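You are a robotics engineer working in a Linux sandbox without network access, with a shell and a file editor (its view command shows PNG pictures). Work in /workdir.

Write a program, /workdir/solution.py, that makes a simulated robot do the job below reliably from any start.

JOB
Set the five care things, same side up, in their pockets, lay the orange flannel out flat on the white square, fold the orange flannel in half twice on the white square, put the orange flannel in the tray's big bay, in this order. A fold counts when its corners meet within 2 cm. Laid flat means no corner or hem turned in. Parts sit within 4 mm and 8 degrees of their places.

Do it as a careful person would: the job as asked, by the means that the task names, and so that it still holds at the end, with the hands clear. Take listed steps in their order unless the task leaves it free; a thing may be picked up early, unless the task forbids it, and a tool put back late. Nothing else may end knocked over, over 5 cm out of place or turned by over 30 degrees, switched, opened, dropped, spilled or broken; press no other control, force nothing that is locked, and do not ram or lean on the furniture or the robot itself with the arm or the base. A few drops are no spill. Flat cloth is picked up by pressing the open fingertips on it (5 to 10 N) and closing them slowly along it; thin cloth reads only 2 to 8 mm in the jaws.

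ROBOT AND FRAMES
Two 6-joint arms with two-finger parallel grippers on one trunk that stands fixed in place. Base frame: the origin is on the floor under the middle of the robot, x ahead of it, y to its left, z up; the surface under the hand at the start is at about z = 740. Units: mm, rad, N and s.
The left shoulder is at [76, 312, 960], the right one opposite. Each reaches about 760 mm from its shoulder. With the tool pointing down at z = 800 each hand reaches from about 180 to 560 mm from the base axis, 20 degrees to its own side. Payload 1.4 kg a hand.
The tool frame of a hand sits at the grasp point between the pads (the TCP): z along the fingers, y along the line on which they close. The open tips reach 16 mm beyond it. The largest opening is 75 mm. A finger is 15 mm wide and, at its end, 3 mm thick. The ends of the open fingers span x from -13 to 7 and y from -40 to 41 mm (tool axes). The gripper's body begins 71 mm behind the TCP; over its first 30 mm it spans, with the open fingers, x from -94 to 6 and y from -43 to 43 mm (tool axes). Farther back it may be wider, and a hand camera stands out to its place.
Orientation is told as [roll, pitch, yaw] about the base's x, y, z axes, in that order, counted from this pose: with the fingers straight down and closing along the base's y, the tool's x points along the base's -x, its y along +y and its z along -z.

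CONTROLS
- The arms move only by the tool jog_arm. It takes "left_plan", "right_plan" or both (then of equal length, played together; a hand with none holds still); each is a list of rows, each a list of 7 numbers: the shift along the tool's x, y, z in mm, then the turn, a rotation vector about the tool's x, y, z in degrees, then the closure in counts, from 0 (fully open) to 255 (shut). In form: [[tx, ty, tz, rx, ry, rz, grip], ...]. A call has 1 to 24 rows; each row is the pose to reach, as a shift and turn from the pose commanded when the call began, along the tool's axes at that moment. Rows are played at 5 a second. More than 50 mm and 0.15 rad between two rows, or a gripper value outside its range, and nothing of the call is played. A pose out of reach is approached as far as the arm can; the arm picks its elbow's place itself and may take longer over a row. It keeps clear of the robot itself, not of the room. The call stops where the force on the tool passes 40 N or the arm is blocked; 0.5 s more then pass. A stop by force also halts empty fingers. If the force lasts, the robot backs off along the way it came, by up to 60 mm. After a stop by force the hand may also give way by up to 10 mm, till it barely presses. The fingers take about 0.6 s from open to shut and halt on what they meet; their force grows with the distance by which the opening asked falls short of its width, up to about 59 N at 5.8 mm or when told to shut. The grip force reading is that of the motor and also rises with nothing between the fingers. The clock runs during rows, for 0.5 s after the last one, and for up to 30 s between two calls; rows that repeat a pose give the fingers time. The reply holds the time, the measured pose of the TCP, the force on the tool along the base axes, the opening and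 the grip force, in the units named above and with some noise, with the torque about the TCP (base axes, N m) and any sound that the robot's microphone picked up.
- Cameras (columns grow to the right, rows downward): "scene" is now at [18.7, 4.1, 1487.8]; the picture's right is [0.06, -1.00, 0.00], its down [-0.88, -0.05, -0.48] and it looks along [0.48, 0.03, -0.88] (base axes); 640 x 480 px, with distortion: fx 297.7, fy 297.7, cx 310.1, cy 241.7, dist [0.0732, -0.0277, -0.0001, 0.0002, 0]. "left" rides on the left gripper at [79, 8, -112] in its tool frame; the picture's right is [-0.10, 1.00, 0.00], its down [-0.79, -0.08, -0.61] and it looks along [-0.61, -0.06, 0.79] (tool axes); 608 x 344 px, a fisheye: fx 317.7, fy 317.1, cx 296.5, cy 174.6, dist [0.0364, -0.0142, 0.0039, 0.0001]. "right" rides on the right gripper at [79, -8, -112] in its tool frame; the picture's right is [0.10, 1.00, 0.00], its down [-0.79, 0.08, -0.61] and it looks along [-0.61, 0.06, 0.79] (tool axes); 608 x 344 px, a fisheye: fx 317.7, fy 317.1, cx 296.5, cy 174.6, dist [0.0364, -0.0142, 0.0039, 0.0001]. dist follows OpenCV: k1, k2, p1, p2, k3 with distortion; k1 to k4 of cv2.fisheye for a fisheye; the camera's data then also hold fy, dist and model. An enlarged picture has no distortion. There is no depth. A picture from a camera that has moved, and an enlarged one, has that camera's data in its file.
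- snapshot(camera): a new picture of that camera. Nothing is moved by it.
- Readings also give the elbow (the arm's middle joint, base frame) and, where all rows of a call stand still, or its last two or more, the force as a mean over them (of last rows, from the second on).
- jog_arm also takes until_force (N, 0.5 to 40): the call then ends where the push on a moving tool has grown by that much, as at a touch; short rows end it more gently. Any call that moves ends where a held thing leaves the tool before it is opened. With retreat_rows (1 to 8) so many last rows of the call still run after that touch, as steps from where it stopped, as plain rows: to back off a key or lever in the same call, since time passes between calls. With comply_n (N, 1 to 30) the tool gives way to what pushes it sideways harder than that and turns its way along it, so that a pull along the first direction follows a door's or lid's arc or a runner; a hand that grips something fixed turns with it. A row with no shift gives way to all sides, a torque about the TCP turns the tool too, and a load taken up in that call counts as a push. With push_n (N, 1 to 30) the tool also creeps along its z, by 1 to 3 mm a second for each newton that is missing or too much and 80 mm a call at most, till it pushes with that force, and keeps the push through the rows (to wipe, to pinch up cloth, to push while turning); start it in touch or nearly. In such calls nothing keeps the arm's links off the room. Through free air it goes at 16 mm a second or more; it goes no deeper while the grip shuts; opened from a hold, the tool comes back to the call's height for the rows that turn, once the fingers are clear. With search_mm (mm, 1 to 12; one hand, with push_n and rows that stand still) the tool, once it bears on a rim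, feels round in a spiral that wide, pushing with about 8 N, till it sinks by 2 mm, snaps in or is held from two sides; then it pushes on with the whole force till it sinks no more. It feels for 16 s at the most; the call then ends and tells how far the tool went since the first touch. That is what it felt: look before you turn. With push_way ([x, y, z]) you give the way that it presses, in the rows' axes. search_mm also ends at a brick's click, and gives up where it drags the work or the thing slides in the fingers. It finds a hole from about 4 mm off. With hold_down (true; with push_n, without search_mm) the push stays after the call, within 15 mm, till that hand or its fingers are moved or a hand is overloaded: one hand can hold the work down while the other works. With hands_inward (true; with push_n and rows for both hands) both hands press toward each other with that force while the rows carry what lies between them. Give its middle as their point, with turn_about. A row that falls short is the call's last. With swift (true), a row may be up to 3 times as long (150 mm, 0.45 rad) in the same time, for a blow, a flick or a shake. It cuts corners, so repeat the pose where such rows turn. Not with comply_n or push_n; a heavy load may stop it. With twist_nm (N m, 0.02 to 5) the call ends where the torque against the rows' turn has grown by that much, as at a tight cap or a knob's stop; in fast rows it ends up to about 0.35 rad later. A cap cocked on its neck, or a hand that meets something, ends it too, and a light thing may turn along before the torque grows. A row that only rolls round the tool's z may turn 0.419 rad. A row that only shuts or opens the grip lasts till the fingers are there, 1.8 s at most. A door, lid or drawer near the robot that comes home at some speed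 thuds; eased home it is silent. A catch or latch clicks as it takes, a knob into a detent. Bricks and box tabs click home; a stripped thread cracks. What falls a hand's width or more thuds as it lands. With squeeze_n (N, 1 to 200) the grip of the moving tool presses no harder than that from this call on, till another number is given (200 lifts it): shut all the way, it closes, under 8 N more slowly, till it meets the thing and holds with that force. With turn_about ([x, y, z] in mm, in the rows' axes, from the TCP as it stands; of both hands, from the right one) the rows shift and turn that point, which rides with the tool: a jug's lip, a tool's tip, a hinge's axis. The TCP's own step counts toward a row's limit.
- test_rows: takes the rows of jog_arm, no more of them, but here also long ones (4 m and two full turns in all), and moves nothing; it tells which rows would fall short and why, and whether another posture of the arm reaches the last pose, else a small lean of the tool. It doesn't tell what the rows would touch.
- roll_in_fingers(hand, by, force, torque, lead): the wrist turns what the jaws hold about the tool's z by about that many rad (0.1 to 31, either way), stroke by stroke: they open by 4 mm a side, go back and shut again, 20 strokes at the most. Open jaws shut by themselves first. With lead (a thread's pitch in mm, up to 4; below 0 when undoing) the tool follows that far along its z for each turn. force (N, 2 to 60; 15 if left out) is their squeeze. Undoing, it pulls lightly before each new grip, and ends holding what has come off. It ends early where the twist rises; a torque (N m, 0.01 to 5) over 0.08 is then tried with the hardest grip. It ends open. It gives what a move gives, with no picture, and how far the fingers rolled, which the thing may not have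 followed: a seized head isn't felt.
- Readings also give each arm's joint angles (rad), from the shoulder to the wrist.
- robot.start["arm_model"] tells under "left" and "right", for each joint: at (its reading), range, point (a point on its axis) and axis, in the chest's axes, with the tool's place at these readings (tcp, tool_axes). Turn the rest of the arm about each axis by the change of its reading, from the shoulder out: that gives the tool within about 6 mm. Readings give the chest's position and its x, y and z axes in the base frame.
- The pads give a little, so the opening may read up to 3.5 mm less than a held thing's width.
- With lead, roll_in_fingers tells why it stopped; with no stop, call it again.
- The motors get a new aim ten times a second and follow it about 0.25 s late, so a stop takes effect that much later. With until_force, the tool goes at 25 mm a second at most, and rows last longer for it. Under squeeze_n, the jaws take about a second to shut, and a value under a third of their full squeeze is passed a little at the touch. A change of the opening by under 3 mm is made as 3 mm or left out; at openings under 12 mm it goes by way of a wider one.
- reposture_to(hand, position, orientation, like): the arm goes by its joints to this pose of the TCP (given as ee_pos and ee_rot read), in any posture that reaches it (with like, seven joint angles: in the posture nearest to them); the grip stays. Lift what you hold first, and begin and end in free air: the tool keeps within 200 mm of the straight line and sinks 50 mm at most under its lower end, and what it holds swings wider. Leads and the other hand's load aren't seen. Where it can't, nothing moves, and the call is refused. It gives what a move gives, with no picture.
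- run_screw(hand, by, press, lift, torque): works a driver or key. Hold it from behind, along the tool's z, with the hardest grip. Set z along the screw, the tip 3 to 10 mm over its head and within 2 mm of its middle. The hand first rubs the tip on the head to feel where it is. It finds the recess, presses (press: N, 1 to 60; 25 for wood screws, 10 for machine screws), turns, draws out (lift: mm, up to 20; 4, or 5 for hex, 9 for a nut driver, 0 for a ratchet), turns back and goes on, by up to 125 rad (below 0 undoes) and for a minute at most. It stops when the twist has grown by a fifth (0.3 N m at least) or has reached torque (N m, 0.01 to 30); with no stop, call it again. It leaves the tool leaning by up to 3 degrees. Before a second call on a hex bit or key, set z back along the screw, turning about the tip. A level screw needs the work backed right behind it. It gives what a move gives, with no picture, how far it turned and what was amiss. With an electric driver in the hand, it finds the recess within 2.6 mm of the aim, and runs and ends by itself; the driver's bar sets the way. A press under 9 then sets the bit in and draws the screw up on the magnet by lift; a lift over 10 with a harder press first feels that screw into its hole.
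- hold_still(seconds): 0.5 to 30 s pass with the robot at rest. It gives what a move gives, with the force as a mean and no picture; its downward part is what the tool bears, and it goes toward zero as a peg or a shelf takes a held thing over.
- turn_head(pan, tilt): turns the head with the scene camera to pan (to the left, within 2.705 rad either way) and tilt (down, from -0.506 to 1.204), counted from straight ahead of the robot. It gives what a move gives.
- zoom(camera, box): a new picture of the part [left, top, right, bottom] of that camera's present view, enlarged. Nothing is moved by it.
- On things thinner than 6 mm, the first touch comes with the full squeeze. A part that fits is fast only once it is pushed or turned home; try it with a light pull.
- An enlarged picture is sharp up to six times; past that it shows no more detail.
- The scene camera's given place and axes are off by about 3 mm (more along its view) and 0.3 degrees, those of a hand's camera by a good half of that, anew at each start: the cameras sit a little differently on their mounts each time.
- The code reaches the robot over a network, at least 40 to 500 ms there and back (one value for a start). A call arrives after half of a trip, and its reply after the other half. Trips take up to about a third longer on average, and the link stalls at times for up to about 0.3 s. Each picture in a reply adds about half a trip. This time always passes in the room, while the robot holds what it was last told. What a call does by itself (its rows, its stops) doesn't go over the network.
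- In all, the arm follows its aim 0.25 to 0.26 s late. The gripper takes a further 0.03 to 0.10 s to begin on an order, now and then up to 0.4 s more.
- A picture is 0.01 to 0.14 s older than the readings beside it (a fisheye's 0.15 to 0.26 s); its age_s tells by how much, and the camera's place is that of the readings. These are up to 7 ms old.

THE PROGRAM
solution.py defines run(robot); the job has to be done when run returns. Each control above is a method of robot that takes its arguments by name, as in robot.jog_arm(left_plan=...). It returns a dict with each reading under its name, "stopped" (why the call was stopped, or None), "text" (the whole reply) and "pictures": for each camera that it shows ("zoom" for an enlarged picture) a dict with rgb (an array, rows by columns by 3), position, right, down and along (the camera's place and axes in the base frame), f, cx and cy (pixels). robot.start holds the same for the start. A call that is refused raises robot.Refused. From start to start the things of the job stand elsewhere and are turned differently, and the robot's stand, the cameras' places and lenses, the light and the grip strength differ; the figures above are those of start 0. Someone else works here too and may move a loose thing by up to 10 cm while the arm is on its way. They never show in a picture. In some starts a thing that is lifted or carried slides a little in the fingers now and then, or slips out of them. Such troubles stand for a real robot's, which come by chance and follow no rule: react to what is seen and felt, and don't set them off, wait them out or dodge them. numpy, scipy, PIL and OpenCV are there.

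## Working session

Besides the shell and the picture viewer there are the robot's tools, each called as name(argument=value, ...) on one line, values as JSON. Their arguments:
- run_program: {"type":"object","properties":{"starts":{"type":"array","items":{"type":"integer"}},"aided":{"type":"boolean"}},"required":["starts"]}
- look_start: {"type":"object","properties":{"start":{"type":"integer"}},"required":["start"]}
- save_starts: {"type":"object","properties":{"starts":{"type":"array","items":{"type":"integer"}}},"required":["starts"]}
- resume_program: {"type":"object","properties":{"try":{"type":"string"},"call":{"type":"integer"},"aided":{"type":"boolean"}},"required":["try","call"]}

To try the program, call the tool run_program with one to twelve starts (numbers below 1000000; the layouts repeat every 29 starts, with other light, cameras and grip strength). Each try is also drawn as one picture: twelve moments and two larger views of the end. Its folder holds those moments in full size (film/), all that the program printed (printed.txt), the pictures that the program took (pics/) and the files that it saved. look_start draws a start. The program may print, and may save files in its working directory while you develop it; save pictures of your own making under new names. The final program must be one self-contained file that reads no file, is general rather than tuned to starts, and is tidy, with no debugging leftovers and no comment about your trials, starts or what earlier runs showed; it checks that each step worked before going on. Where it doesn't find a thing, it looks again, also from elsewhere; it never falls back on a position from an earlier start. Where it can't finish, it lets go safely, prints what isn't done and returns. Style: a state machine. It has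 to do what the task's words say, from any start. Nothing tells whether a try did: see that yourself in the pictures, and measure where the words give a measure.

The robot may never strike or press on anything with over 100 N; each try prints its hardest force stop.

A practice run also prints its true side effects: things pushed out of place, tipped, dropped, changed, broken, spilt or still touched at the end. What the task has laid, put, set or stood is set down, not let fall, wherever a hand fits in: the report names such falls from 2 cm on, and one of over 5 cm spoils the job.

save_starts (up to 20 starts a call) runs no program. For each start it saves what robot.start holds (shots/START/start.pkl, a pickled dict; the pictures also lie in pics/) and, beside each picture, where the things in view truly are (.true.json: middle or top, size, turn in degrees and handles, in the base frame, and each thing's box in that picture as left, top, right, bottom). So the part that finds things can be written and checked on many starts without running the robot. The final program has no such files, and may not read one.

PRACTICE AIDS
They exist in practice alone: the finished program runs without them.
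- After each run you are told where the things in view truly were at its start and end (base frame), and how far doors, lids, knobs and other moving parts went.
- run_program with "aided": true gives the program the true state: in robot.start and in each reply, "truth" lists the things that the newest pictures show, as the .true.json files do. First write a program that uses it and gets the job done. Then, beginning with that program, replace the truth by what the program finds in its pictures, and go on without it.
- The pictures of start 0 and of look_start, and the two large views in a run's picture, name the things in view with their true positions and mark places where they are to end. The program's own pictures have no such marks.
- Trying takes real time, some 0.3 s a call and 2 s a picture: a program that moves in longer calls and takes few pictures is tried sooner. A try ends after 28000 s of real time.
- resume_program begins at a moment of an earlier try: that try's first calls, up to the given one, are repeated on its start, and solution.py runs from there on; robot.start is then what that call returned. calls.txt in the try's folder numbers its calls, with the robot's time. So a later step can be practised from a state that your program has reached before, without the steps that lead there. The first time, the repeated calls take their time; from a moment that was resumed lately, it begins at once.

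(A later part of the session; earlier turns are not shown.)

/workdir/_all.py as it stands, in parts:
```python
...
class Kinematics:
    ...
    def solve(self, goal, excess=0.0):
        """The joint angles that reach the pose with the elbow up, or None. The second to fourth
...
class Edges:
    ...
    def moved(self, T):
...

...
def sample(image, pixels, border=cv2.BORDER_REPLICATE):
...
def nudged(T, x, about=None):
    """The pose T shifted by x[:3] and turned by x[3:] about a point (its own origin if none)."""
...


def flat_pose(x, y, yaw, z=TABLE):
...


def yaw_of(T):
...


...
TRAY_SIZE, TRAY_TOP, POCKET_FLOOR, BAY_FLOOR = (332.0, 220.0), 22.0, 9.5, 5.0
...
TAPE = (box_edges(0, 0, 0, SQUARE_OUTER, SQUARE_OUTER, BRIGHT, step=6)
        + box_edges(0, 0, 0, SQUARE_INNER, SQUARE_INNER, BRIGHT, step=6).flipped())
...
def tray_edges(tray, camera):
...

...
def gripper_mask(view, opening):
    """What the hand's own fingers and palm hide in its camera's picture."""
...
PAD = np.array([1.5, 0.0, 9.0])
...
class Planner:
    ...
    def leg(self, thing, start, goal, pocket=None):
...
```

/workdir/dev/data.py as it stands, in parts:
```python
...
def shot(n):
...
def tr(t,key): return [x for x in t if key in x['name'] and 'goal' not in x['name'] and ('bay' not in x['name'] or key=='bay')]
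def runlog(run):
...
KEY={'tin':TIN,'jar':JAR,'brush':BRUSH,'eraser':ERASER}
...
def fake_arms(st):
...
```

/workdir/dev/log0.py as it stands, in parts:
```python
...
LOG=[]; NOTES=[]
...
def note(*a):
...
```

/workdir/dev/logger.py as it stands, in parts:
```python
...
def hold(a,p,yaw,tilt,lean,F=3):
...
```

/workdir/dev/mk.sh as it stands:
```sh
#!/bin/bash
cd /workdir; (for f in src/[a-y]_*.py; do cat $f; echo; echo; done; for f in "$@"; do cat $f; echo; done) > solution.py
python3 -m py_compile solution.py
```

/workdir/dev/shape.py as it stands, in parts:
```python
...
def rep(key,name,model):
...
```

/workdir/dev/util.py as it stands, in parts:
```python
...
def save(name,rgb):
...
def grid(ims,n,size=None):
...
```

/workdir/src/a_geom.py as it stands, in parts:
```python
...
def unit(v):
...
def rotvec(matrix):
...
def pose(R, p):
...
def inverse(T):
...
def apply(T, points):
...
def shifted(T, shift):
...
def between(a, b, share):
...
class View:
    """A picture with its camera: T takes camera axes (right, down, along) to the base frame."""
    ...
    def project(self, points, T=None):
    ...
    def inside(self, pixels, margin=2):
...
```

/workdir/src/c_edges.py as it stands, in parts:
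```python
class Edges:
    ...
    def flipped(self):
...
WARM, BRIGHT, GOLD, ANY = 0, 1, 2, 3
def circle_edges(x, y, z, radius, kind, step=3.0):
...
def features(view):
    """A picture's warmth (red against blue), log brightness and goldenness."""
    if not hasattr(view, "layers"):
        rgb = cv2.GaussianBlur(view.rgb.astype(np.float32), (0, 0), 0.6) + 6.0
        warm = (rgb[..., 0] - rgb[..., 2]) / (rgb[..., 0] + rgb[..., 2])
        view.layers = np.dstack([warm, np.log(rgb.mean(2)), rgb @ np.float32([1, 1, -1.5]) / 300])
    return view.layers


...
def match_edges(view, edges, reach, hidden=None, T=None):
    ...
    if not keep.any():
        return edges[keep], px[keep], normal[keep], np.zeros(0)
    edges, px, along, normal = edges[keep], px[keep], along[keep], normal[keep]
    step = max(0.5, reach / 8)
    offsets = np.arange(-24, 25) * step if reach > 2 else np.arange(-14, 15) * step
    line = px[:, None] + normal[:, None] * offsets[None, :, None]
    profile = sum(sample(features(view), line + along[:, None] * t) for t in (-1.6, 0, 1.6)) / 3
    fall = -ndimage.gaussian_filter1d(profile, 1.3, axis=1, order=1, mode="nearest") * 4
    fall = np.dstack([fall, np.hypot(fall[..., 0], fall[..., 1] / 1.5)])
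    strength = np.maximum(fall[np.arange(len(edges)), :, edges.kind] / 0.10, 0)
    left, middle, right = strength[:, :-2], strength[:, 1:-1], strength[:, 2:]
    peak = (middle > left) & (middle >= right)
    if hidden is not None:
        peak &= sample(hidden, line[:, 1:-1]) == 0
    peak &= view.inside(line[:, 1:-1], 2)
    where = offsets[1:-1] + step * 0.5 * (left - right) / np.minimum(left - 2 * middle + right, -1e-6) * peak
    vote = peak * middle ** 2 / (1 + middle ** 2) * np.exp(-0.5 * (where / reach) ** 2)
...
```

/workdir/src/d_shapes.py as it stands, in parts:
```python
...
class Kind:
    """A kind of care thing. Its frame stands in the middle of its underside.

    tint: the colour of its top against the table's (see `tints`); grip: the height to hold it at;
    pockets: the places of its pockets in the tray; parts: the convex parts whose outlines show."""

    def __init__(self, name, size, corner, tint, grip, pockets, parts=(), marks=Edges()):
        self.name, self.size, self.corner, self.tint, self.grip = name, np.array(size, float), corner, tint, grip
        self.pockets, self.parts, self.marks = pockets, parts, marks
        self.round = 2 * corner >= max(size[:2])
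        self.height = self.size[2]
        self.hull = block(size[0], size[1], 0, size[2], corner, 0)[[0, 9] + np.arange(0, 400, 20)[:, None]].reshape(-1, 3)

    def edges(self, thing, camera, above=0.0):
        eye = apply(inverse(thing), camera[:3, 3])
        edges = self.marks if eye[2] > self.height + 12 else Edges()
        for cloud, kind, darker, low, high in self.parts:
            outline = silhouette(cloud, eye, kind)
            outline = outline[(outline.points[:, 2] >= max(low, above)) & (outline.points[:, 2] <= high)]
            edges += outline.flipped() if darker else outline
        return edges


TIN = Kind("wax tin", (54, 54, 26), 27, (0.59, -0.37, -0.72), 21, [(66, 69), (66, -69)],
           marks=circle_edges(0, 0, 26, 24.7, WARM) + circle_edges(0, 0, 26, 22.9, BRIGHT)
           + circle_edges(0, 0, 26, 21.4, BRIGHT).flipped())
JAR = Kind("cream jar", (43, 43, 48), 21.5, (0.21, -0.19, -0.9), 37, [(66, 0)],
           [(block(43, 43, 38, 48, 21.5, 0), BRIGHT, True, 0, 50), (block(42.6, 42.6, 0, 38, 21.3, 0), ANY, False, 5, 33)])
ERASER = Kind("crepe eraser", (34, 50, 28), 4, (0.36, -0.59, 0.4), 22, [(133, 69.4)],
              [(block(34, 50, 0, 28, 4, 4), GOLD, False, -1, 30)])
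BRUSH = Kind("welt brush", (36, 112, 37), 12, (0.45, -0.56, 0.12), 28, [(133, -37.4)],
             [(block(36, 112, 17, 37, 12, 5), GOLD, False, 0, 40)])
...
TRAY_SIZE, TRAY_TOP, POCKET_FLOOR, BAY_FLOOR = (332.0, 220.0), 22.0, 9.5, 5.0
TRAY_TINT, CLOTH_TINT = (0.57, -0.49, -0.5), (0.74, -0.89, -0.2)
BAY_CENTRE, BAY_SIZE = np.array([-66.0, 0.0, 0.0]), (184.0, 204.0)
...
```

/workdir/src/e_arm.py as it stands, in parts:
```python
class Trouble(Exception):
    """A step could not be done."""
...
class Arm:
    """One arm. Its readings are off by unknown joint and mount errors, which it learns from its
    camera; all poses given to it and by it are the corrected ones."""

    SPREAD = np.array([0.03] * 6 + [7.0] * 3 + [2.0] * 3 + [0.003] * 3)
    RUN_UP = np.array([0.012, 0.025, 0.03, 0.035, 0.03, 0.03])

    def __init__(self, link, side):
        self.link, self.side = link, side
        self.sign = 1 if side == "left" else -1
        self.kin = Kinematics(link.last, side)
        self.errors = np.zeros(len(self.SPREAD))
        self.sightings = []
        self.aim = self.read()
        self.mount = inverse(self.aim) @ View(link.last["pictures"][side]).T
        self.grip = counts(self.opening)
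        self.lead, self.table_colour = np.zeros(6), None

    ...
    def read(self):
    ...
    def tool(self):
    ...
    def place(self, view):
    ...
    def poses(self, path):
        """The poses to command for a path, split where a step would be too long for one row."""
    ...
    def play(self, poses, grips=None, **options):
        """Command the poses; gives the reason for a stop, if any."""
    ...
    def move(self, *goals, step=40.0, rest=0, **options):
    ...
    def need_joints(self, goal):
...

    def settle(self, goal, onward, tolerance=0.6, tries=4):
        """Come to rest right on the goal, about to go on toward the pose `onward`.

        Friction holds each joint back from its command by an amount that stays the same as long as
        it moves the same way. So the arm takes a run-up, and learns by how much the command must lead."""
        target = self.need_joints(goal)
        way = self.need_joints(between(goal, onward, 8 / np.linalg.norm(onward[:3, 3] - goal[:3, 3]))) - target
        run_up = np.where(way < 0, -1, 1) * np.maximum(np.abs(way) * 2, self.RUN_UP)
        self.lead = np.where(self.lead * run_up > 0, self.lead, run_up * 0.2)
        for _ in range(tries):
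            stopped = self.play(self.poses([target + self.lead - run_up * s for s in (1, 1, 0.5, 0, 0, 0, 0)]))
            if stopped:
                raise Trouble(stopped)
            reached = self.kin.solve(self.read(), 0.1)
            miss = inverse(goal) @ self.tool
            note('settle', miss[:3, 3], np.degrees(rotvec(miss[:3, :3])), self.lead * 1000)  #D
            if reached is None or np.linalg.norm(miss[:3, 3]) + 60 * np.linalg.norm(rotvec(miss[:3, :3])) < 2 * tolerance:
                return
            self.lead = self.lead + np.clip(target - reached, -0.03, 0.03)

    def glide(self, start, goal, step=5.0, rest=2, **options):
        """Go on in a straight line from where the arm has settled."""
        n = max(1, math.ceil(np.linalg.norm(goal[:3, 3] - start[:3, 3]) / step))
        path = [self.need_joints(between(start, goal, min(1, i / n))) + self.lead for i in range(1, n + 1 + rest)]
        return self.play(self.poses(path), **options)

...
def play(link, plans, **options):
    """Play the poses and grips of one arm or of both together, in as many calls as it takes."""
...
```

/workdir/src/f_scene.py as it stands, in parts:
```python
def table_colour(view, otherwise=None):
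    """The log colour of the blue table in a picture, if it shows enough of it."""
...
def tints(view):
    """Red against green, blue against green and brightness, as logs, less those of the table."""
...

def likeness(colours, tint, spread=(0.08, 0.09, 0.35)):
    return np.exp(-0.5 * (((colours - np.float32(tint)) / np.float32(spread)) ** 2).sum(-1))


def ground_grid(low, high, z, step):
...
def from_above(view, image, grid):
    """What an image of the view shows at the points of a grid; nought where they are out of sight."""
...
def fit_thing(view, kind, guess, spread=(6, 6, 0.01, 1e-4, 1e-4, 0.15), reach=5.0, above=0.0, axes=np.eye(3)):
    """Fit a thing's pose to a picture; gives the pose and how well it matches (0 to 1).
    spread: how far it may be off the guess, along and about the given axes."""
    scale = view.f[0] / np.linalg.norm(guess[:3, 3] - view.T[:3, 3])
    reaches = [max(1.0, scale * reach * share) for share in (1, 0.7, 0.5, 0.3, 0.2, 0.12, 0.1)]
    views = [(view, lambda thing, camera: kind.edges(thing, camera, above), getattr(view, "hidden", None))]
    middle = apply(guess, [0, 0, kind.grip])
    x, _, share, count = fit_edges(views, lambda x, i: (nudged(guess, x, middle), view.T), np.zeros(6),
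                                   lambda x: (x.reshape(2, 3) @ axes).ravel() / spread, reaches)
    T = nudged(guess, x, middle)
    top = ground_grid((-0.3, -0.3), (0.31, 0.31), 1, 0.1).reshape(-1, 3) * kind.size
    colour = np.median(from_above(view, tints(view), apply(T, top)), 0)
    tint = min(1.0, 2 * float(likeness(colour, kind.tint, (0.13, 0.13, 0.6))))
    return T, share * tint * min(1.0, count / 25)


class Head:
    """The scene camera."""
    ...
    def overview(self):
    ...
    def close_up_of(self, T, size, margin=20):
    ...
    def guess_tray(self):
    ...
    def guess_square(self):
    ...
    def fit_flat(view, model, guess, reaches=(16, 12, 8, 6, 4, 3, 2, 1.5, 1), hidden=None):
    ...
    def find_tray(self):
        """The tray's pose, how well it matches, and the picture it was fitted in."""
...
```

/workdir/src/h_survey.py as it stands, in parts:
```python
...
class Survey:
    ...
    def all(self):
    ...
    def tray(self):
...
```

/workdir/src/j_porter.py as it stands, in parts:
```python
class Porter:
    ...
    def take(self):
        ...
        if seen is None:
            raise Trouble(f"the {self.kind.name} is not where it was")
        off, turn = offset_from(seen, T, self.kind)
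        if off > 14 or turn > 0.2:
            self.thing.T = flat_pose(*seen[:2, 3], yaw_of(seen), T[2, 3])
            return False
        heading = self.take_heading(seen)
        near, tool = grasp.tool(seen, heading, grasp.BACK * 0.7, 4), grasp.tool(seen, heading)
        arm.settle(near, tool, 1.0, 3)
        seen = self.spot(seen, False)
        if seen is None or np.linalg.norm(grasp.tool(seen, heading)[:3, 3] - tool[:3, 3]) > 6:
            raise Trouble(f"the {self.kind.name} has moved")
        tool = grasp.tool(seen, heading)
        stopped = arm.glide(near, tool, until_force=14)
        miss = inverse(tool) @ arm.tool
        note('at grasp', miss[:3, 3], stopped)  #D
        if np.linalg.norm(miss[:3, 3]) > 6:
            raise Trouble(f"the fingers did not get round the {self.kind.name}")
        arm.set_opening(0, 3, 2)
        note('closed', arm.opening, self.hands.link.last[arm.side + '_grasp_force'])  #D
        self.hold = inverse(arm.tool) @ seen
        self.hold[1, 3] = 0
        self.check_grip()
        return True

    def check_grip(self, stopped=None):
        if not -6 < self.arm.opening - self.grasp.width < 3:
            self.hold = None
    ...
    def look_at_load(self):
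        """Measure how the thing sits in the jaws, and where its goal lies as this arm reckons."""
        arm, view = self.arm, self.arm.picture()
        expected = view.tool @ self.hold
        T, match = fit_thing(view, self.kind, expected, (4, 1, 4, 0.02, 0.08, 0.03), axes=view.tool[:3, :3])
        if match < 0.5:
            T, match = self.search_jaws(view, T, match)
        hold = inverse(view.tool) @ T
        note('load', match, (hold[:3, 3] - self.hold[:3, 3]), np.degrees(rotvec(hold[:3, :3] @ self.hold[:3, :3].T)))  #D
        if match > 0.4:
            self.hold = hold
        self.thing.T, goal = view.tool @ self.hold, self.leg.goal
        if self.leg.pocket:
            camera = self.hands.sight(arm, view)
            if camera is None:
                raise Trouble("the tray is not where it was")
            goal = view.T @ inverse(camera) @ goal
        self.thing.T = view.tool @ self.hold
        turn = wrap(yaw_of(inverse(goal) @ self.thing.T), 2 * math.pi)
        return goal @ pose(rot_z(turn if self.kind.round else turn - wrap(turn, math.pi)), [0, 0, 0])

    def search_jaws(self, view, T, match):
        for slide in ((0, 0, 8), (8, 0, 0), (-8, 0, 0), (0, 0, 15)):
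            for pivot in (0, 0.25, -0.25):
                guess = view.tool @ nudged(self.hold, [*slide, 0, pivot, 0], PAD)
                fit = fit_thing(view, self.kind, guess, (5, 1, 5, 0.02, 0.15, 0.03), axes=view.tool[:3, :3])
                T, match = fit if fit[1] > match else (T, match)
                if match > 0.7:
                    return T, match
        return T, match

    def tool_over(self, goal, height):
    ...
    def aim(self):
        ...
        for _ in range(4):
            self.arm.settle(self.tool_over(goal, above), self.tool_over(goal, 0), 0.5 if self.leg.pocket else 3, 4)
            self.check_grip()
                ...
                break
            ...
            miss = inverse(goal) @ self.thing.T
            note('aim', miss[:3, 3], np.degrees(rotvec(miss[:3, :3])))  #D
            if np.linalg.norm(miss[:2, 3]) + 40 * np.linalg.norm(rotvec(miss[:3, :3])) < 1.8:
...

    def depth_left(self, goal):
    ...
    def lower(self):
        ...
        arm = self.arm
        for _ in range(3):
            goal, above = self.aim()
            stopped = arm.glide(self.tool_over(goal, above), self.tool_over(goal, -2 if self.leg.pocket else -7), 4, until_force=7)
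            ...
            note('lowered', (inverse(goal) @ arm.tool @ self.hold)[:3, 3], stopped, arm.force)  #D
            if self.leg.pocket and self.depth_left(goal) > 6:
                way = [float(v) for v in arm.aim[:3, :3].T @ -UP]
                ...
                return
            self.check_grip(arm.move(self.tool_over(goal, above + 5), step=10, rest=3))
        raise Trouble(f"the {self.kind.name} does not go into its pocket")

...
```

View /workdir/v/o.png

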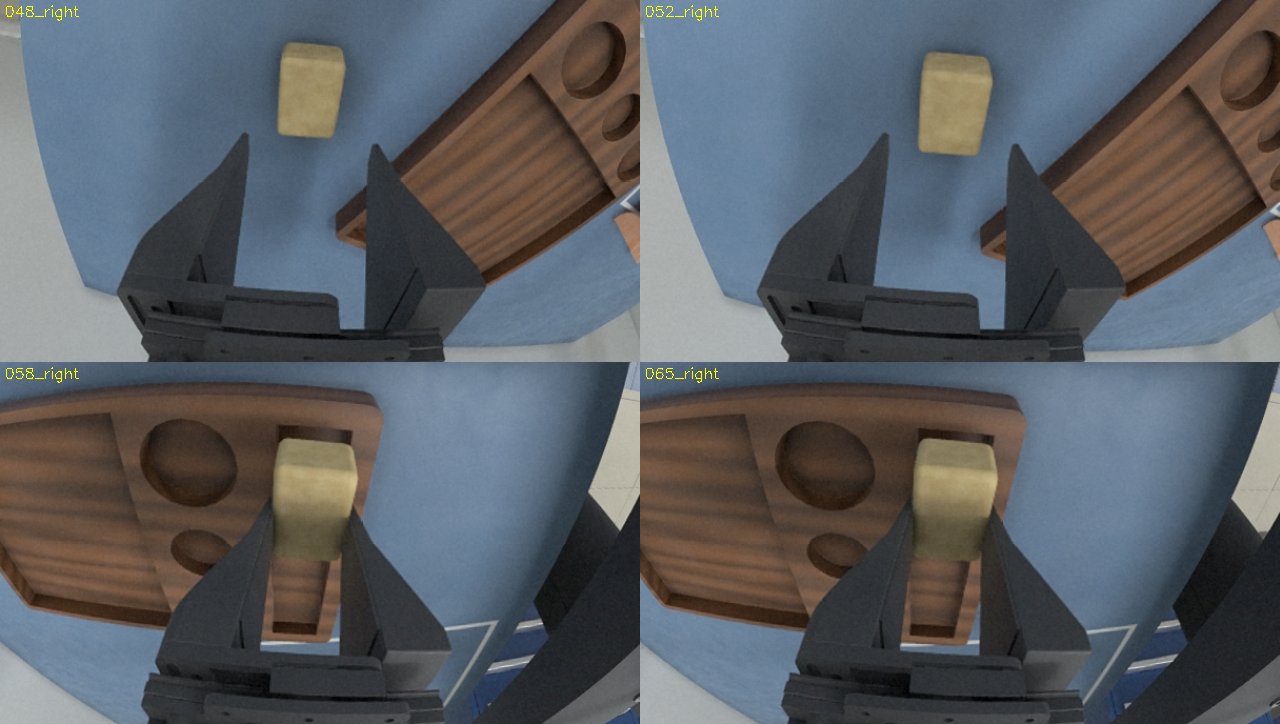

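```bash
cd /workdir && python3 - <<'E'
s=open('src/e_arm.py').read()
a=s.index('        target = self.need_joints(goal)\n        way'); b=s.index('    def glide')
s=s[:a]+'''        target = self.need_joints(goal)
        way = self.need_joints(between(goal, onward, 10 / np.linalg.norm(onward[:3, 3] - goal[:3, 3]))) - target
        self.sense = np.where(np.abs(way) > 0.0008, np.sign(way), self.sense)
        run_up = self.sense * np.maximum(np.abs(way) * 1.3, self.FRICTION * 2 + 0.005)
        for attempt in range(tries):
            stopped = self.play(self.poses([target + self.lead - run_up * s for s in (1, 1, 0.6, 0.3, 0.1, 0, 0, 0, 0)]))
            if stopped:
                raise Trouble(stopped)
            reached = self.kin.solve(self.read(), 0.1)
            miss = inverse(goal) @ self.tool
            note('settle', miss[:3, 3], np.degrees(rotvec(miss[:3, :3])), (self.lead * 1000).round(), ((target - reached) * 1000).round(1), self.sense)  #D
            if reached is None or np.linalg.norm(miss[:2, 3]) + 0.4 * abs(miss[2, 3]) + 50 * np.linalg.norm(rotvec(miss[:3, :3])) < tolerance:
                return
            self.offset = self.offset + np.clip(target - reached, -0.03, 0.03) * (0.9 if attempt == 0 else 0.6)

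    @property
    def lead(self):
        return self.offset + self.FRICTION * self.sense

'''+s[b:]
s=s.replace("RUN_UP = np.array([0.012, 0.025, 0.03, 0.035, 0.03, 0.03])","FRICTION = np.array([0.002, 0.006, 0.005, 0.009, 0.01, 0.01])")
s=s.replace("self.lead, self.table_colour = np.zeros(6), None","self.offset, self.sense, self.table_colour = np.zeros(6), np.ones(6), None")
s=s.replace("tolerance=0.6, tries=4","tolerance=1.0, tries=4")
open('src/e_arm.py','w').write(s)
s=open('src/j_porter.py').read()
s=s.replace("1.5, 2)\n        seen","4.0, 1)\n        seen").replace("arm.settle(near, tool, 1.0, 3)","arm.settle(near, tool, 2.0, 3)").replace("0.5 if self.leg.pocket else 3, 4)","1.0 if self.leg.pocket else 4.0, 4)")
a=s.index("        hold = inverse(view.tool) @ T\n"); b=s.index("        self.thing.T, goal = view.tool")
s=s[:a]+'''        if match > 0.4:
            self.hold = inverse(view.tool) @ self.likeliest(view, T, expected)
        note('load', match, (inverse(view.tool) @ T)[:3, 3] - self.hold[:3, 3], self.hold[:3, 3], np.degrees(rotvec(T[:3, :3] @ expected[:3, :3].T)))  #D
'''+s[b:]
s=s.replace('''    def search_jaws(''','''    def likeliest(self, view, seen, expected):
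        """The picture tells the direction to the thing well, but not its distance. Take the distance that
        lets it have slid downward, if at all; and take small turns for noise."""
        middle = [0, 0, self.kind.grip]
        point, ray = apply(seen, middle), unit(apply(seen, middle) - view.T[:3, 3])
        weight = np.array([1, 1, 0.15])
        point = point - ray * (weight * ray @ (point - apply(expected, middle))) / (weight * ray @ ray)
        turned = np.linalg.norm(np.cross(seen[:3, 2], expected[:3, 2])) > 0.06
        R = seen[:3, :3] if turned else expected[:3, :3]
        return pose(R, point - R @ middle)

    def search_jaws(''')
s=s.replace('''        self.hold[1, 3] = 0
''','''        self.hold[1, 3] = 0
        if not self.kind.round:
            side = self.hold[:3, self.grasp.across]
            self.hold = nudged(self.hold, [0, 0, 0, *np.cross(side, [0, np.sign(side[1]), 0])], PAD)
        note('hold', self.hold[:3, 3])  #D
''')
s=s.replace('''            note('aim', miss[:3, 3], np.degrees(rotvec(miss[:3, :3])))  #D''','''            note('aim', miss[:3, 3], np.degrees(rotvec(miss[:3, :3])), 'tray', (inverse(self.leg.goal)[:3, :3] @ goal[:3, :3] @ miss[:3, 3]).round(1), true_miss(self))  #D''')
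a=s.index("            if self.leg.pocket and self.depth_left(goal) > 6:"); b=s.index("            self.check_grip(arm.move(self.tool_over(goal, above + 5)")
s=s[:a]+'''            if not self.leg.pocket or self.depth_left(goal) < 5:
                return
            ray = unit(self.hold[:3, 3] - arm.mount[:3, 3])
            error = np.clip(TRAY_TOP - POCKET_FLOOR - 0.5 - self.depth_left(goal), -4, 4)
            self.hold = shifted(self.hold, ray * error / min(-0.5, arm.tool[2, :3] @ ray))
'''+s[b:]
s=s.replace("for _ in range(3):\n            goal, above","for _ in range(5):\n            goal, above")
open('src/j_porter.py','w').write(s)
E
cat >> dev/log0.py <<'E'
def last_truth():
    for n,k,r in LOG[::-1]:
        if r.get('truth') and r.get('pictures'): return r['truth']
def true_miss(p):
    t=last_truth()
    if not t: return ''
    key=p.kind.name.split()[-1]; tray=[x for x in t if 'care tray' in x['name']]
    c=[x for x in t if key in x['name'] and 'goal' not in x['name']]
    if not c or not tray: return 'no truth'
    T=flat_pose(*tray[0]['centre'][:2],math.radians(tray[0]['yaw']))
    m=min((apply(inverse(T),x['centre'])-[*p.leg.pocket,POCKET_FLOOR+p.kind.height/2] for x in c),key=np.linalg.norm)
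    return 'TRUE '+str(m.round(1))
E
cat > dev/n.sh <<'E'
#!/bin/bash
# n.sh run-glob include-regex [n]
for d in /workdir/runs/$1*/; do echo "== $(basename $d)"; grep -E "$2" $d/notes.txt | sed 's/, /,/g' | cut -c1-${4:-135} | tail -${3:-60}; done
E
chmod +x dev/n.sh; dev/mk.sh dev/log0.py dev/things.py
```

```text
(no output)
```

run_program(starts=[8], aided=true)

```text
start 8: the program ran to its end; ended at 220 s after 148 calls; force stops 0; side effects: none; picture: runs/038_start8/film.png
truly, at the start (base frame, mm): wooden care tray middle [505.0, -206.0, 751.0], turned 168.0 degrees; small wax tin middle [583.0, 397.0, 753.0], turned 116.0 degrees; crepe eraser middle [529.0, -412.0, 754.0], turned -75.0 degrees; small wax tin middle [338.0, -497.0, 753.0], turned 34.0 degrees; cream jar middle [456.0, 401.0, 764.0], turned -63.0 degrees; welt brush middle [264.0, 368.0, 758.0], turned -24.0 degrees; orange flannel middle [491.0, 135.0, 749.0], its own corners [[398.0, 49.0, 741.0], [533.0, -20.0, 743.0], [588.0, 222.0, 741.0], [446.0, 286.0, 741.0]], 57% lying open; white square top [347.0, 130.0, 740.0], turned -90.0 degrees; tray's big bay top [570.0, -219.0, 745.0], turned 168.0 degrees
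truly, at the end (base frame, mm): wooden care tray middle [507.0, -206.0, 751.0], turned 168.0 degrees; small wax tin middle [583.0, 397.0, 753.0], turned 116.0 degrees; crepe eraser middle [361.0, -246.0, 763.0], turned -12.0 degrees; small wax tin middle [338.0, -497.0, 753.0], turned 34.0 degrees; cream jar middle [456.0, 401.0, 764.0], turned -63.0 degrees; welt brush middle [264.0, 368.0, 758.0], turned -24.0 degrees; orange flannel middle [491.0, 135.0, 749.0], its own corners [[398.0, 49.0, 741.0], [533.0, -20.0, 743.0], [588.0, 222.0, 741.0], [446.0, 286.0, 741.0]], 57% lying open; white square top [347.0, 130.0, 740.0], turned -90.0 degrees; tray's big bay top [572.0, -219.0, 745.0], turned 168.0 degrees
[('wax tin', None), ('wax tin', None), ('welt brush', None), ('cream jar', None)] 5
```

```bash
cd /workdir && dev/n.sh 038 . 200 | sed -n '19,62p'
```

```text
[36] sight right [-1.2,0.27,-5.07] [-0.62,-1.17,-0.92] 0.89 345
[37] LEG crepe eraser right 0.12 0 (133,69.4) [354.27,-241.49]
[39] settle [0.76,1.1,1.39] [-0.33,0.31,-0.17] [2.0,6.0,5.0,-9.0,10.0,10.0] [-0.8,-5.1,3.5,-5.5,2.4,2.5] [1.0,1.0,1.0,-1.0,1.0,1.0]
[40] spot crepe eraser [-1.4,-0.4,-0.0] 1.0
[41] settle [0.66,0.49,0.58] [-0.28,0.19,-0.18] [2.0,6.0,5.0,-9.0,10.0,10.0] [0.3,-3.2,3.3,-5.1,2.8,3.8] [1.0,1.0,1.0,-1.0,1.0,1.0]
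[42] spot crepe eraser [-0.1,0.4,0.1] 1.0
[43] at grasp [1.13,1.76,0.97] None
[44] closed 31.6 54.1
[44] hold [2.82,0.09,29.76]
[44] carry [20.0,40.0,40.0,40.0,40.0,40.0,40.0,40.0,40.0,40.0,40.0,40.0,40.0,40.0]
[47] load 0.68 [-3.0,0.11,4.24] [2.88,-0.11,30.03] [0.59,-0.48,-0.08]
[47] sight right [0.26,-3.68,1.27] [-0.23,0.18,-0.13] 0.93 301
[48] settle [-0.08,1.7,1.59] [-0.27,-0.1,-0.09] [2.0,6.0,5.0,-9.0,10.0,10.0] [-1.4,-1.9,-5.0,4.0,3.5,0.6] [1.0,1.0,1.0,-1.0,1.0,1.0]
[49] settle [1.32,0.48,0.35] [0.05,0.12,0.07] [1.0,4.0,0.0,-5.0,13.0,11.0] [1.9,1.3,-4.8,3.5,-2.1,0.8] [1.0,1.0,1.0,-1.0,1.0,1.0]
[50] settle [0.77,0.27,-0.88] [0.04,0.23,0.01] [2.0,5.0,-2.0,-3.0,12.0,11.0] [-0.1,2.8,-0.6,-3.1,-4.0,-0.1] [1.0,1.0,1.0,-1.0,1.0,1.0]
[51] settle [-0.45,0.33,0.76] [-0.1,0.0,-0.21] [2.0,7.0,-3.0,-5.0,9.0,11.0] [-1.8,-2.4,-0.1,1.2,0.6,2.0] [1.0,1.0,1.0,-1.0,1.0,1.0]
[52] load 0.67 [-2.42,0.1,3.5] [3.18,0.17,30.93] [0.32,-0.34,-0.21]
[52] sight right [0.7,-1.39,0.87] [-0.22,-0.17,-0.07] 0.94 257
[52] aim [0.13,-1.14,18.48] [0.0,0.23,0.22] tray [0.1,-1.1,18.5] TRUE [-0.3 -1.3 20.5]
[53] lowered [0.8,0.42,-0.59] None [-0.51,0.39,5.65]
[58] tray [500.71,-201.83] 168.2 0.94
[58] pocket crepe eraser 1.6 0.04 0.98
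[58] LEG wax tin right 0.0 0 (66,69) [421.99,-255.87]
[60] settle [-1.1,-0.41,-0.73] [-0.01,0.11,0.09] [1.0,5.0,-3.0,-4.0,10.0,12.0] [1.3,-4.1,9.5,-7.1,0.2,-0.3] [1.0,1.0,1.0,-1.0,1.0,1.0]
[61] spot wax tin [-3.5,-0.5,0.3] 0.0
[61] TROUBLE the wax tin is not where it was
[64] tray [500.71,-201.82] 168.2 0.94
[64] pocket crepe eraser 1.62 0.02 1.0
[64] LEG wax tin right 0.0 0 (66,69) [421.99,-255.86]
[66] settle [-0.58,-0.4,-0.11] [0.04,0.05,0.15] [1.0,5.0,-3.0,-4.0,10.0,12.0] [1.0,-2.6,4.5,-2.6,-0.8,-1.6] [1.0,1.0,1.0,-1.0,1.0,1.0]
[67] spot wax tin [-3.0,-0.7,0.3] 0.0
[67] TROUBLE the wax tin is not where it was
[70] tray [500.72,-201.82] 168.2 0.94
[70] pocket crepe eraser 1.61 0.01 0.95
[70] LEG wax tin right 0.0 0 (66,69) [422.0,-255.87]
[72] settle [-1.16,0.14,-1.21] [0.16,-0.0,0.27] [1.0,5.0,-3.0,-4.0,10.0,12.0] [-1.0,-1.7,8.2,-6.1,-2.8,-5.7] [1.0,1.0,1.0,-1.0,1.0,1.0]
[73] spot wax tin [-3.6,-0.5,0.3] 0.0
[73] TROUBLE the wax tin is not where it was
[76] tray [500.71,-201.83] 168.2 0.94
[76] pocket crepe eraser 1.63 0.03 1.0
[76] LEG wax tin right 0.0 0 (66,69) [422.0,-255.88]
[78] settle [-0.83,-0.26,0.18] [0.23,0.22,0.15] [1.0,5.0,-3.0,-4.0,10.0,12.0] [-0.8,-6.5,9.0,-6.1,-4.0,-3.4] [1.0,1.0,1.0,-1.0,1.0,1.0]
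[79] spot wax tin [-3.1,-0.4,0.3] 0.0
[79] TROUBLE the wax tin is not where it was
```

```bash
cd /workdir && cat > /tmp/t.py <<'E'
exec(open('/workdir/dev/data.py').read())
S={}
for n in (10,17,20,22,24,28):
    st,pics=runlog(f'036_start{n}')
    cal=eval([l for l in open(f'/workdir/runs/036_start{n}/notes.txt') if 'CAL' in l][0].split('CAL')[1])
    st2=dict(st); st2['pictures']=shot(n)[0]['pictures']; arms={a.side:a for a in fake_arms(st2)}
    for p in pics:
        if p['cam'] not in arms: continue
        a=arms[p['cam']]; a.errors=np.array(cal[a.side]); a.link.last=p['last']
        v=View(p['pic']); v.joints,v.read,v.mount=a.joints,v.T@inverse(a.mount),a.mount; v.hidden=gripper_mask(v,a.opening); a.place(v); v.table=table_colour(v)
        for k,kind in KEY.items():
            for x in tr(p['truth'],k):
                T=flat_pose(*x['centre'][:2],math.radians(x['yaw']))
                px=v.project(apply(T,kind.hull))
                if not v.inside(px).all() or sample(v.hidden,px).any() or np.linalg.norm(T[:3,3]-v.T[:3,3])>260: continue
                T2,m=fit_thing(v,kind,T,(6,6,3,.012,.012,.15))
                top=ground_grid((-0.3,-0.3),(0.31,0.31),1,0.1).reshape(-1,3)*kind.size
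                S.setdefault(k,[]).append([*np.median(from_above(v,tints(v),apply(T2,top)),0),m,*(T2[:3,3]-T[:3,3])])
for k,a in S.items():
    a=np.array(a); print(k,len(a)); print(np.percentile(a,[0,15,50,85,100],0).round(2))
E
python3 /tmp/t.py
```

```text
tin 21
[[ 0.43 -0.76 -1.72  0.   -5.55 -4.96 -1.82]
 [ 0.57 -0.73 -1.48  0.   -3.37 -3.13 -0.33]
 [ 0.97 -0.67 -1.33  0.   -0.97 -0.19  1.51]
 [ 1.01 -0.34 -0.79  0.68  1.03  2.37  2.95]
 [ 1.1  -0.29 -0.75  1.    4.83  3.96 11.24]]
jar 11
[[ 0.2  -0.21 -1.43  0.87 -4.02  0.01 -4.42]
 [ 0.2  -0.21 -1.26  0.9  -1.57  0.69 -4.18]
 [ 0.21 -0.2  -1.15  0.93  2.83  2.18 -2.6 ]
 [ 0.22 -0.18 -1.01  0.96  3.64  3.1  -0.63]
 [ 0.23 -0.18 -0.87  0.98  4.66  5.7   0.85]]
eraser 9
[[ 0.35 -0.62  0.22  1.   -2.8  -5.13 -1.35]
 [ 0.36 -0.61  0.24  1.   -1.25 -3.06 -1.22]
 [ 0.37 -0.6   0.28  1.   -0.87 -1.63 -0.21]
 [ 0.37 -0.59  0.37  1.   -0.39 -0.21  1.57]
 [ 0.38 -0.57  0.39  1.    0.05  0.56  1.69]]
brush 3
[[ 0.45 -0.57 -0.14  0.97 -3.35  1.85 -1.97]
 [ 0.45 -0.57 -0.11  0.98 -2.74  2.41 -1.93]
 [ 0.46 -0.56 -0.05  1.   -1.32  3.71 -1.84]
 [ 0.47 -0.55  0.04  1.   -0.36  3.79 -1.63]
 [ 0.47 -0.55  0.08  1.    0.06  3.83 -1.54]]
```

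```bash
cd /workdir && python3 - <<'E'
s=open('src/c_edges.py').read()
s=s.replace("warmth (red against blue), log brightness and goldenness","warmth (red against blue), brightness and goldenness").replace("np.dstack([warm, np.log(rgb.mean(2)), rgb","np.dstack([warm, rgb.mean(2), rgb")
s=s.replace("    fall = np.dstack([fall, np.hypot","    fall[..., 1] /= ndimage.uniform_filter1d(profile[..., 1], 25, axis=1, mode=\"nearest\")\n    fall = np.dstack([fall, np.hypot")
open('src/c_edges.py','w').write(s)
s=open('src/f_scene.py').read()
s=s.replace('''    return np.exp(-0.5 * (((colours - np.float32(tint)) / np.float32(spread)) ** 2).sum(-1))
''','''    """How near colours are to a range of tints, given by its two ends."""
    first, last = np.float32(tint) / np.float32(spread)
    off, span = colours / np.float32(spread) - first, last - first
    off = off - np.clip(off @ span / (span @ span), 0, 1)[..., None] * span
    return np.exp(-0.5 * (off ** 2).sum(-1))
''').replace("spread=(0.08, 0.09, 0.35)","spread=(0.08, 0.09, 0.3)").replace("(0.13, 0.13, 0.6)","(0.13, 0.13, 0.45)")
open('src/f_scene.py','w').write(s)
s=open('src/d_shapes.py').read()
s=s.replace("(0.59, -0.37, -0.72)","[(0.56, -0.35, -0.68), (1.05, -0.73, -1.5)]").replace("(0.21, -0.19, -0.9)","[(0.21, -0.19, -0.85), (0.21, -0.2, -1.35)]").replace("(0.36, -0.59, 0.4)","[(0.36, -0.59, 0.45), (0.37, -0.6, 0.15)]").replace("(0.45, -0.56, 0.12)","[(0.45, -0.56, 0.2), (0.46, -0.56, -0.1)]")
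s=s.replace("TRAY_TINT, CLOTH_TINT = (0.57, -0.49, -0.5), (0.74, -0.89, -0.2)","TRAY_TINT = [(0.57, -0.49, -0.4), (0.58, -0.5, -0.7)]").replace("tint: the colour of its top","tint: the range of colours of its top")
open('src/d_shapes.py','w').write(s)
E
sed -i 's/np.percentile(a,\[0,15,50,85,100\],0)/np.percentile(a[:,3:],[0,15,50,85,100],0)[:,[0,3]].T/' /tmp/t.py; python3 /tmp/t.py; cp /tmp/t.py dev/handfit.py
cat > /tmp/t2.py <<'E'
exec(open('/workdir/dev/shape.py').read())
for k,kind in KEY.items(): rep(k,'',lambda eye:kind.edges(np.eye(4),pose(np.eye(3),eye)))
for r in ((24.7,22.7,21.6),(24.7,22.9,21.4)): rep('tin',r,lambda eye:circle_edges(0,0,26,r[0],WARM)+circle_edges(0,0,26,r[1],BRIGHT)+circle_edges(0,0,26,r[2],BRIGHT).flipped())
E
python3 /tmp/t2.py; dev/mk.sh dev/log0.py dev/things.py
```

```text
tin 21
[[ 0.49  1.    1.    1.    1.  ]
 [-2.23 -0.84  0.87  2.43 11.4 ]]
jar 11
[[ 0.9   0.92  0.95  0.97  0.98]
 [-3.6  -3.31 -1.84  0.09  1.15]]
eraser 9
[[ 1.    1.    1.    1.    1.  ]
 [-1.35 -1.22 -0.21  1.57  1.69]]
brush 3
[[ 0.97  0.98  1.    1.    1.  ]
 [-1.97 -1.93 -1.84 -1.63 -1.54]]
tin  [ 0.97 -0.07  0.17  0.89] dyaw 0.14
jar  [ 0.94 -0.12  0.24  0.91] dyaw 3.06
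brush  [0.97 0.   0.21 0.75] dyaw 0.26
eraser  [ 0.97 -0.06  0.15  0.77] dyaw 0.38
tin (24.7, 22.7, 21.6) [0.99 0.08 0.16 0.89] dyaw 0.18
tin (24.7, 22.9, 21.4) [ 0.97 -0.07  0.17  0.89] dyaw 0.14
```

run_program(starts=[8,20], aided=true)

```text
start 8: the program ran to its end; ended at 312 s after 175 calls; force stops 0; side effects: none; picture: runs/039_start8/film.png
truly, at the start (base frame, mm): wooden care tray middle [505.0, -206.0, 751.0], turned 168.0 degrees; small wax tin middle [583.0, 397.0, 753.0], turned 116.0 degrees; crepe eraser middle [529.0, -412.0, 754.0], turned -75.0 degrees; small wax tin middle [338.0, -497.0, 753.0], turned 34.0 degrees; cream jar middle [456.0, 401.0, 764.0], turned -63.0 degrees; welt brush middle [264.0, 368.0, 758.0], turned -24.0 degrees; orange flannel middle [491.0, 135.0, 749.0], its own corners [[398.0, 49.0, 741.0], [533.0, -20.0, 743.0], [588.0, 222.0, 741.0], [446.0, 286.0, 741.0]], 57% lying open; white square top [347.0, 130.0, 740.0], turned -90.0 degrees; tray's big bay top [570.0, -219.0, 745.0], turned 168.0 degrees
truly, at the end (base frame, mm): wooden care tray middle [505.0, -206.0, 751.0], turned 168.0 degrees; small wax tin middle [453.0, -126.0, 762.0], turned 22.0 degrees; crepe eraser middle [360.0, -246.0, 763.0], turned -12.0 degrees; small wax tin middle [426.0, -260.0, 762.0], turned 76.0 degrees; cream jar middle [513.0, 367.0, 761.0], turned -84.0 degrees; welt brush middle [383.0, -144.0, 767.0], turned -11.0 degrees; orange flannel middle [491.0, 135.0, 749.0], its own corners [[398.0, 49.0, 741.0], [533.0, -20.0, 743.0], [588.0, 222.0, 741.0], [446.0, 286.0, 741.0]], 57% lying open; white square top [347.0, 130.0, 740.0], turned -90.0 degrees; tray's big bay top [570.0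, -219.0, 745.0], turned 168.0 degrees
[] 4

start 20: the program ran to its end; ended at 3 s after 4 calls; force stops 0; side effects: none; picture: runs/039_start20/film.png
truly, at the start (base frame, mm): wooden care tray middle [580.0, -205.0, 751.0], turned -94.0 degrees; small wax tin middle [635.0, 321.0, 753.0], turned -126.0 degrees; crepe eraser middle [411.0, -199.0, 754.0], turned 59.0 degrees; small wax tin middle [351.0, -519.0, 753.0], turned -99.0 degrees; cream jar middle [526.0, 343.0, 764.0], turned -121.0 degrees; welt brush middle [322.0, 322.0, 758.0], turned 142.0 degrees; orange flannel middle [470.0, 141.0, 749.0], its own corners [[373.0, 59.0, 741.0], [504.0, -16.0, 743.0], [572.0, 223.0, 741.0], [432.0, 294.0, 741.0]], 57% lying open; white square top [347.0, 130.0, 740.0], turned -90.0 degrees; tray's big bay top [584.0, -139.0, 745.0], turned -94.0 degrees
truly, at the end (base frame, mm): wooden care tray middle [580.0, -205.0, 751.0], turned -94.0 degrees; small wax tin middle [635.0, 321.0, 753.0], turned -126.0 degrees; crepe eraser middle [411.0, -199.0, 754.0], turned 59.0 degrees; small wax tin middle [351.0, -519.0, 753.0], turned -99.0 degrees; cream jar middle [526.0, 343.0, 764.0], turned -121.0 degrees; welt brush middle [322.0, 322.0, 758.0], turned 142.0 degrees; orange flannel middle [470.0, 141.0, 749.0], its own corners [[373.0, 59.0, 741.0], [504.0, -16.0, 743.0], [572.0, 223.0, 741.0], [432.0, 294.0, 741.0]], 57% lying open; white square top [347.0, 130.0, 740.0], turned -90.0 degrees; tray's big bay top [584.0, -139.0, 745.0], turned -94.0 degrees
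EXC
```

```bash
cd /workdir && dev/n.sh 039_start8 'LEG|TROUB|aim|lowered|closed|spot|load|at grasp' 70 | tail -n +9 | grep -v "load 1.0\|load 0.[6-9]"; tail -4 runs/039_start20/notes.txt
```

```text
[53] aim [-0.37,-0.16,19.04] [0.05,0.3,0.07] tray [-0.4,-0.1,19.0] TRUE [-0.5 -0.3 20.5]
[54] lowered [0.77,1.78,-1.59] None [-0.61,0.53,2.97]
[59] LEG wax tin right 0.0 0 (66,69) [419.89,-255.1]
[62] spot wax tin [-3.3,-0.9,-0.2] 1.0
[64] spot wax tin [-0.2,0.1,0.1] 1.0
[65] at grasp [-0.3,-0.61,-1.29] None
[66] closed 52.4 53.8
[73] aim [-1.64,-0.87,20.34] [0.06,0.0,-0.0] tray [0.2,1.8,20.3] TRUE [ 0.8  1.4 20.5]
[77] aim [-0.28,-0.42,20.22] [0.06,0.13,-0.0] tray [-0.2,0.4,20.2] TRUE [ 0.   0.2 20.5]
[78] lowered [0.46,-0.22,-0.37] None [-0.83,-0.53,3.71]
[83] LEG wax tin left 0.36 0 None [280.0,-30.0]
[86] spot wax tin [8.6,-1.2,-2.2] 0.99
[88] spot wax tin [-0.0,-0.3,0.1] 1.0
[89] at grasp [-0.29,0.46,-0.27] None
[90] closed 52.0 53.5
[93] load 0.17 [0.21,2.56,-0.75] [9.7,0.0,28.62] [0.57,0.07,-0.1]
[96] lowered [-1.29,-0.29,-1.24] stopped in row 7 (left hand): the force on the tool changed by as much as was asked; the commanded pos
[98] LEG wax tin right 0.0 0 (66,-69) [448.62,-120.12]
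[102] spot wax tin [-3.4,13.1,1.8] 1.0
[104] spot wax tin [0.0,0.1,0.3] 1.0
[105] at grasp [-0.5,-0.41,-0.3] None
[106] closed 52.4 53.9
[114] aim [-0.23,-0.95,20.67] [-0.11,0.32,0.0] tray [0.5,0.9,20.7] TRUE [ 0.7  0.4 20.5]
[115] lowered [-0.71,-1.62,0.56] None [0.04,0.42,4.02]
[120] LEG welt brush left 0.0 0 None [280.0,30.0]
[123] spot welt brush [5.9,6.4,-3.2] 0.97
[125] spot welt brush [0.8,-0.1,-0.6] 1.0
[126] at grasp [-0.96,-0.79,-0.22] None
[127] closed 35.2 53.7
[132] lowered [-0.74,0.33,-1.45] stopped in row 7 (left hand): the force on the tool changed by as much as was asked; the commanded pos
[134] LEG welt brush right 0.0 0 (133,-37.4) [376.51,-137.02]
[138] spot welt brush [-5.9,7.0,2.3] 1.0
[140] spot welt brush [0.1,0.5,0.5] 0.98
[141] at grasp [0.28,-1.14,-0.07] None
[142] closed 35.2 54.1
[148] aim [-1.78,1.5,20.59] [-0.21,-0.01,-0.02] tray [-2.1,1.5,20.6] TRUE [-2.   2.9 21. ]
[150] aim [-0.15,0.5,18.92] [-0.06,-0.06,0.12] tray [-0.4,0.5,18.9] TRUE [ 0.2  2.3 19. ]
[151] lowered [-0.36,1.11,-0.31] None [-0.38,0.6,4.63]
[156] LEG cream jar left 0.0 0 None [250.0,0.0]
[159] spot cream jar [8.8,2.9,-3.8] 0.93
[161] spot cream jar [0.4,-0.5,-0.2] 0.94
[162] at grasp [-0.79,-0.01,-2.32] None
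[163] closed 41.4 51.9
[165] TROUBLE the cream jar is not in the jaws
    hands.table=table=Table(*head.find_fixtures()); survey=Survey(head,table); survey.all()
                      ~~~~~^^^^^^^^^^^^^^^^^^^^^^^
TypeError: <run_path>.Table() argument after * must be an iterable, not NoneType
```

```bash
cd /workdir && python3 - <<'E'
import pickle,numpy as np
st,LOG,_=pickle.load(open('/workdir/runs/039_start8/log.pkl','rb'))
for i in range(162,167):
    n,k,r=LOG[i]; print(i,n,len(k.get('left_plan',[])),r.get('time_s'),r.get('left_ee_pos'),r.get('left_opening'),r.get('stopped'),[l for l in r['text'].split('\n') if 'sound' in l or 'hear' in l])
print([ {k:v for k,v in t.items() if k!='box'} for n,k,r in LOG[-9:] for t in r.get('truth') or [] if 'jar' in t['name']][-1])
E
dev/n.sh 039_start8 'carry|look' 6; python3 dev/show.py 039_start8 zoom,left '-8:' 4
```

```text
162 jog_arm 5 304.2 [459.1, 402.5, 786.7] 41.4 None []
163 jog_arm 2 305.1 [460.6, 403.8, 806.8] 41.4 None []
164 jog_arm 20 306.7 [456.6, 267.0, 824.9] 0.0 stopped in row 5 (left hand): the held thing left the tool; the commanded pose is now the measured one []
165 jog_arm 15 310.2 [226.8, 556.0, 958.1] 0.0 None []
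166 snapshot 0 None None None None []
{'name': 'cream jar', 'centre': [513.0, 367.0, 761.0], 'size': [43.0, 43.0, 48.0], 'yaw': -84.0, 'tilt': 89, 'foot_top_z': [737.0, 785.0]}
== 039_start8
[170] look cream jar [219.43,629.01,740.0] -0.47 0.16
[171] look cream jar [215.96,619.67,740.0] -1.21 0.13
[172] look cream jar [152.18,426.68,740.0] -0.73 0.15
[173] look cream jar [151.84,-35.26,740.0] -0.79 0.06
[174] look cream jar [153.8,391.66,740.0] -1.49 0.2
[175] look cream jar [508.87,363.0,740.0] -0.46 0.0
```

View /workdir/v/o.png

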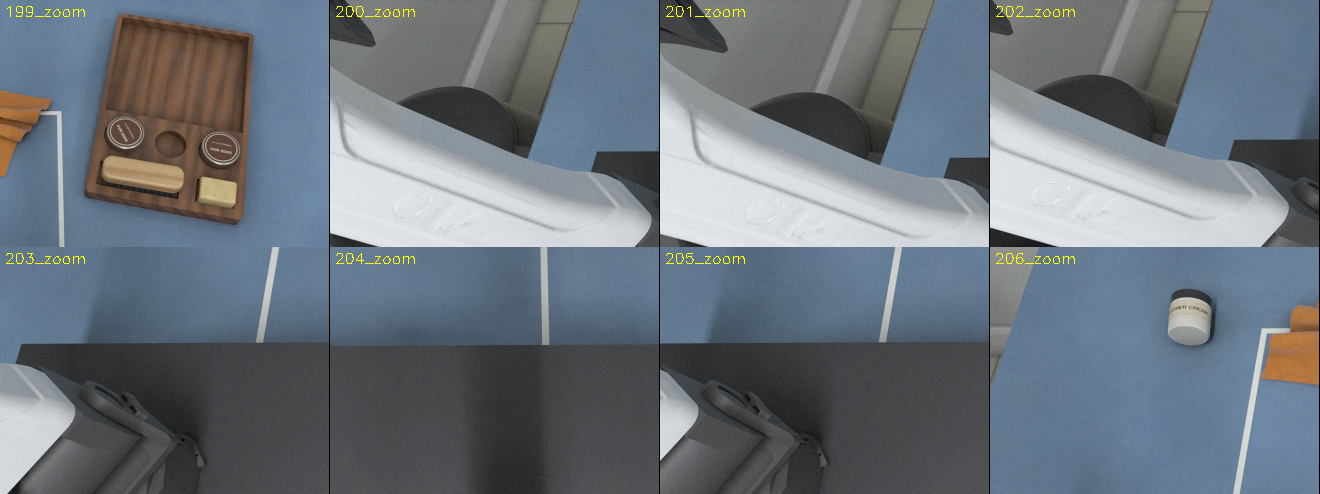

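```bash
cd /workdir && cat >> dev/data.py <<'E'
class Replay:
    """a link that hands out the pictures of a run"""
    def __init__(s,pics): s.pics=list(pics)
    def call(s,name,**k):
        p=s.pics.pop(0); return {'pictures':{p['cam']:p['pic']}}
def note(*a): print(*[np.round(x,2) if isinstance(x,(float,np.ndarray)) else x for x in a])
def draw(v,edges,im=None,c=(255,0,0)):
    im=v.rgb.copy() if im is None else im
    for p in v.project(edges.points): cv2.circle(im,(int(p[0]*8),int(p[1]*8)),6,c,-1,cv2.LINE_AA,3)
    return im
E
cat > /tmp/t.py <<'E'
exec(open('/workdir/dev/data.py').read())
st,pics=runlog('039_start20'); h=Head(Replay(pics)); h.overview()
g=h.guess_tray(); print(g[:2,3],math.degrees(yaw_of(g)))
T,s,v=h.find_tray(); print(T[:2,3],math.degrees(yaw_of(T)),s)
q=h.guess_square(); v2=h.close_up_of(q,(330,330)); q2,s=h.fit_flat(v2,lambda *_:TAPE,q,(8,6,4,3,2,1.5,1)); print(q[:2,3],q2[:2,3],s)
save('o',grid([draw(v,tray_edges(T,v.T).moved(T)),draw(v2,TAPE.moved(q2))],2,(480,360)))
E
python3 /tmp/t.py
```

```text
[ 585. -205.] 87.0
[ 582.84887525 -205.77691104] -94.11833717483704 0.8283828382838284
[350. 132.] [355.72201178 129.73250666] 0.3891509433962264
```

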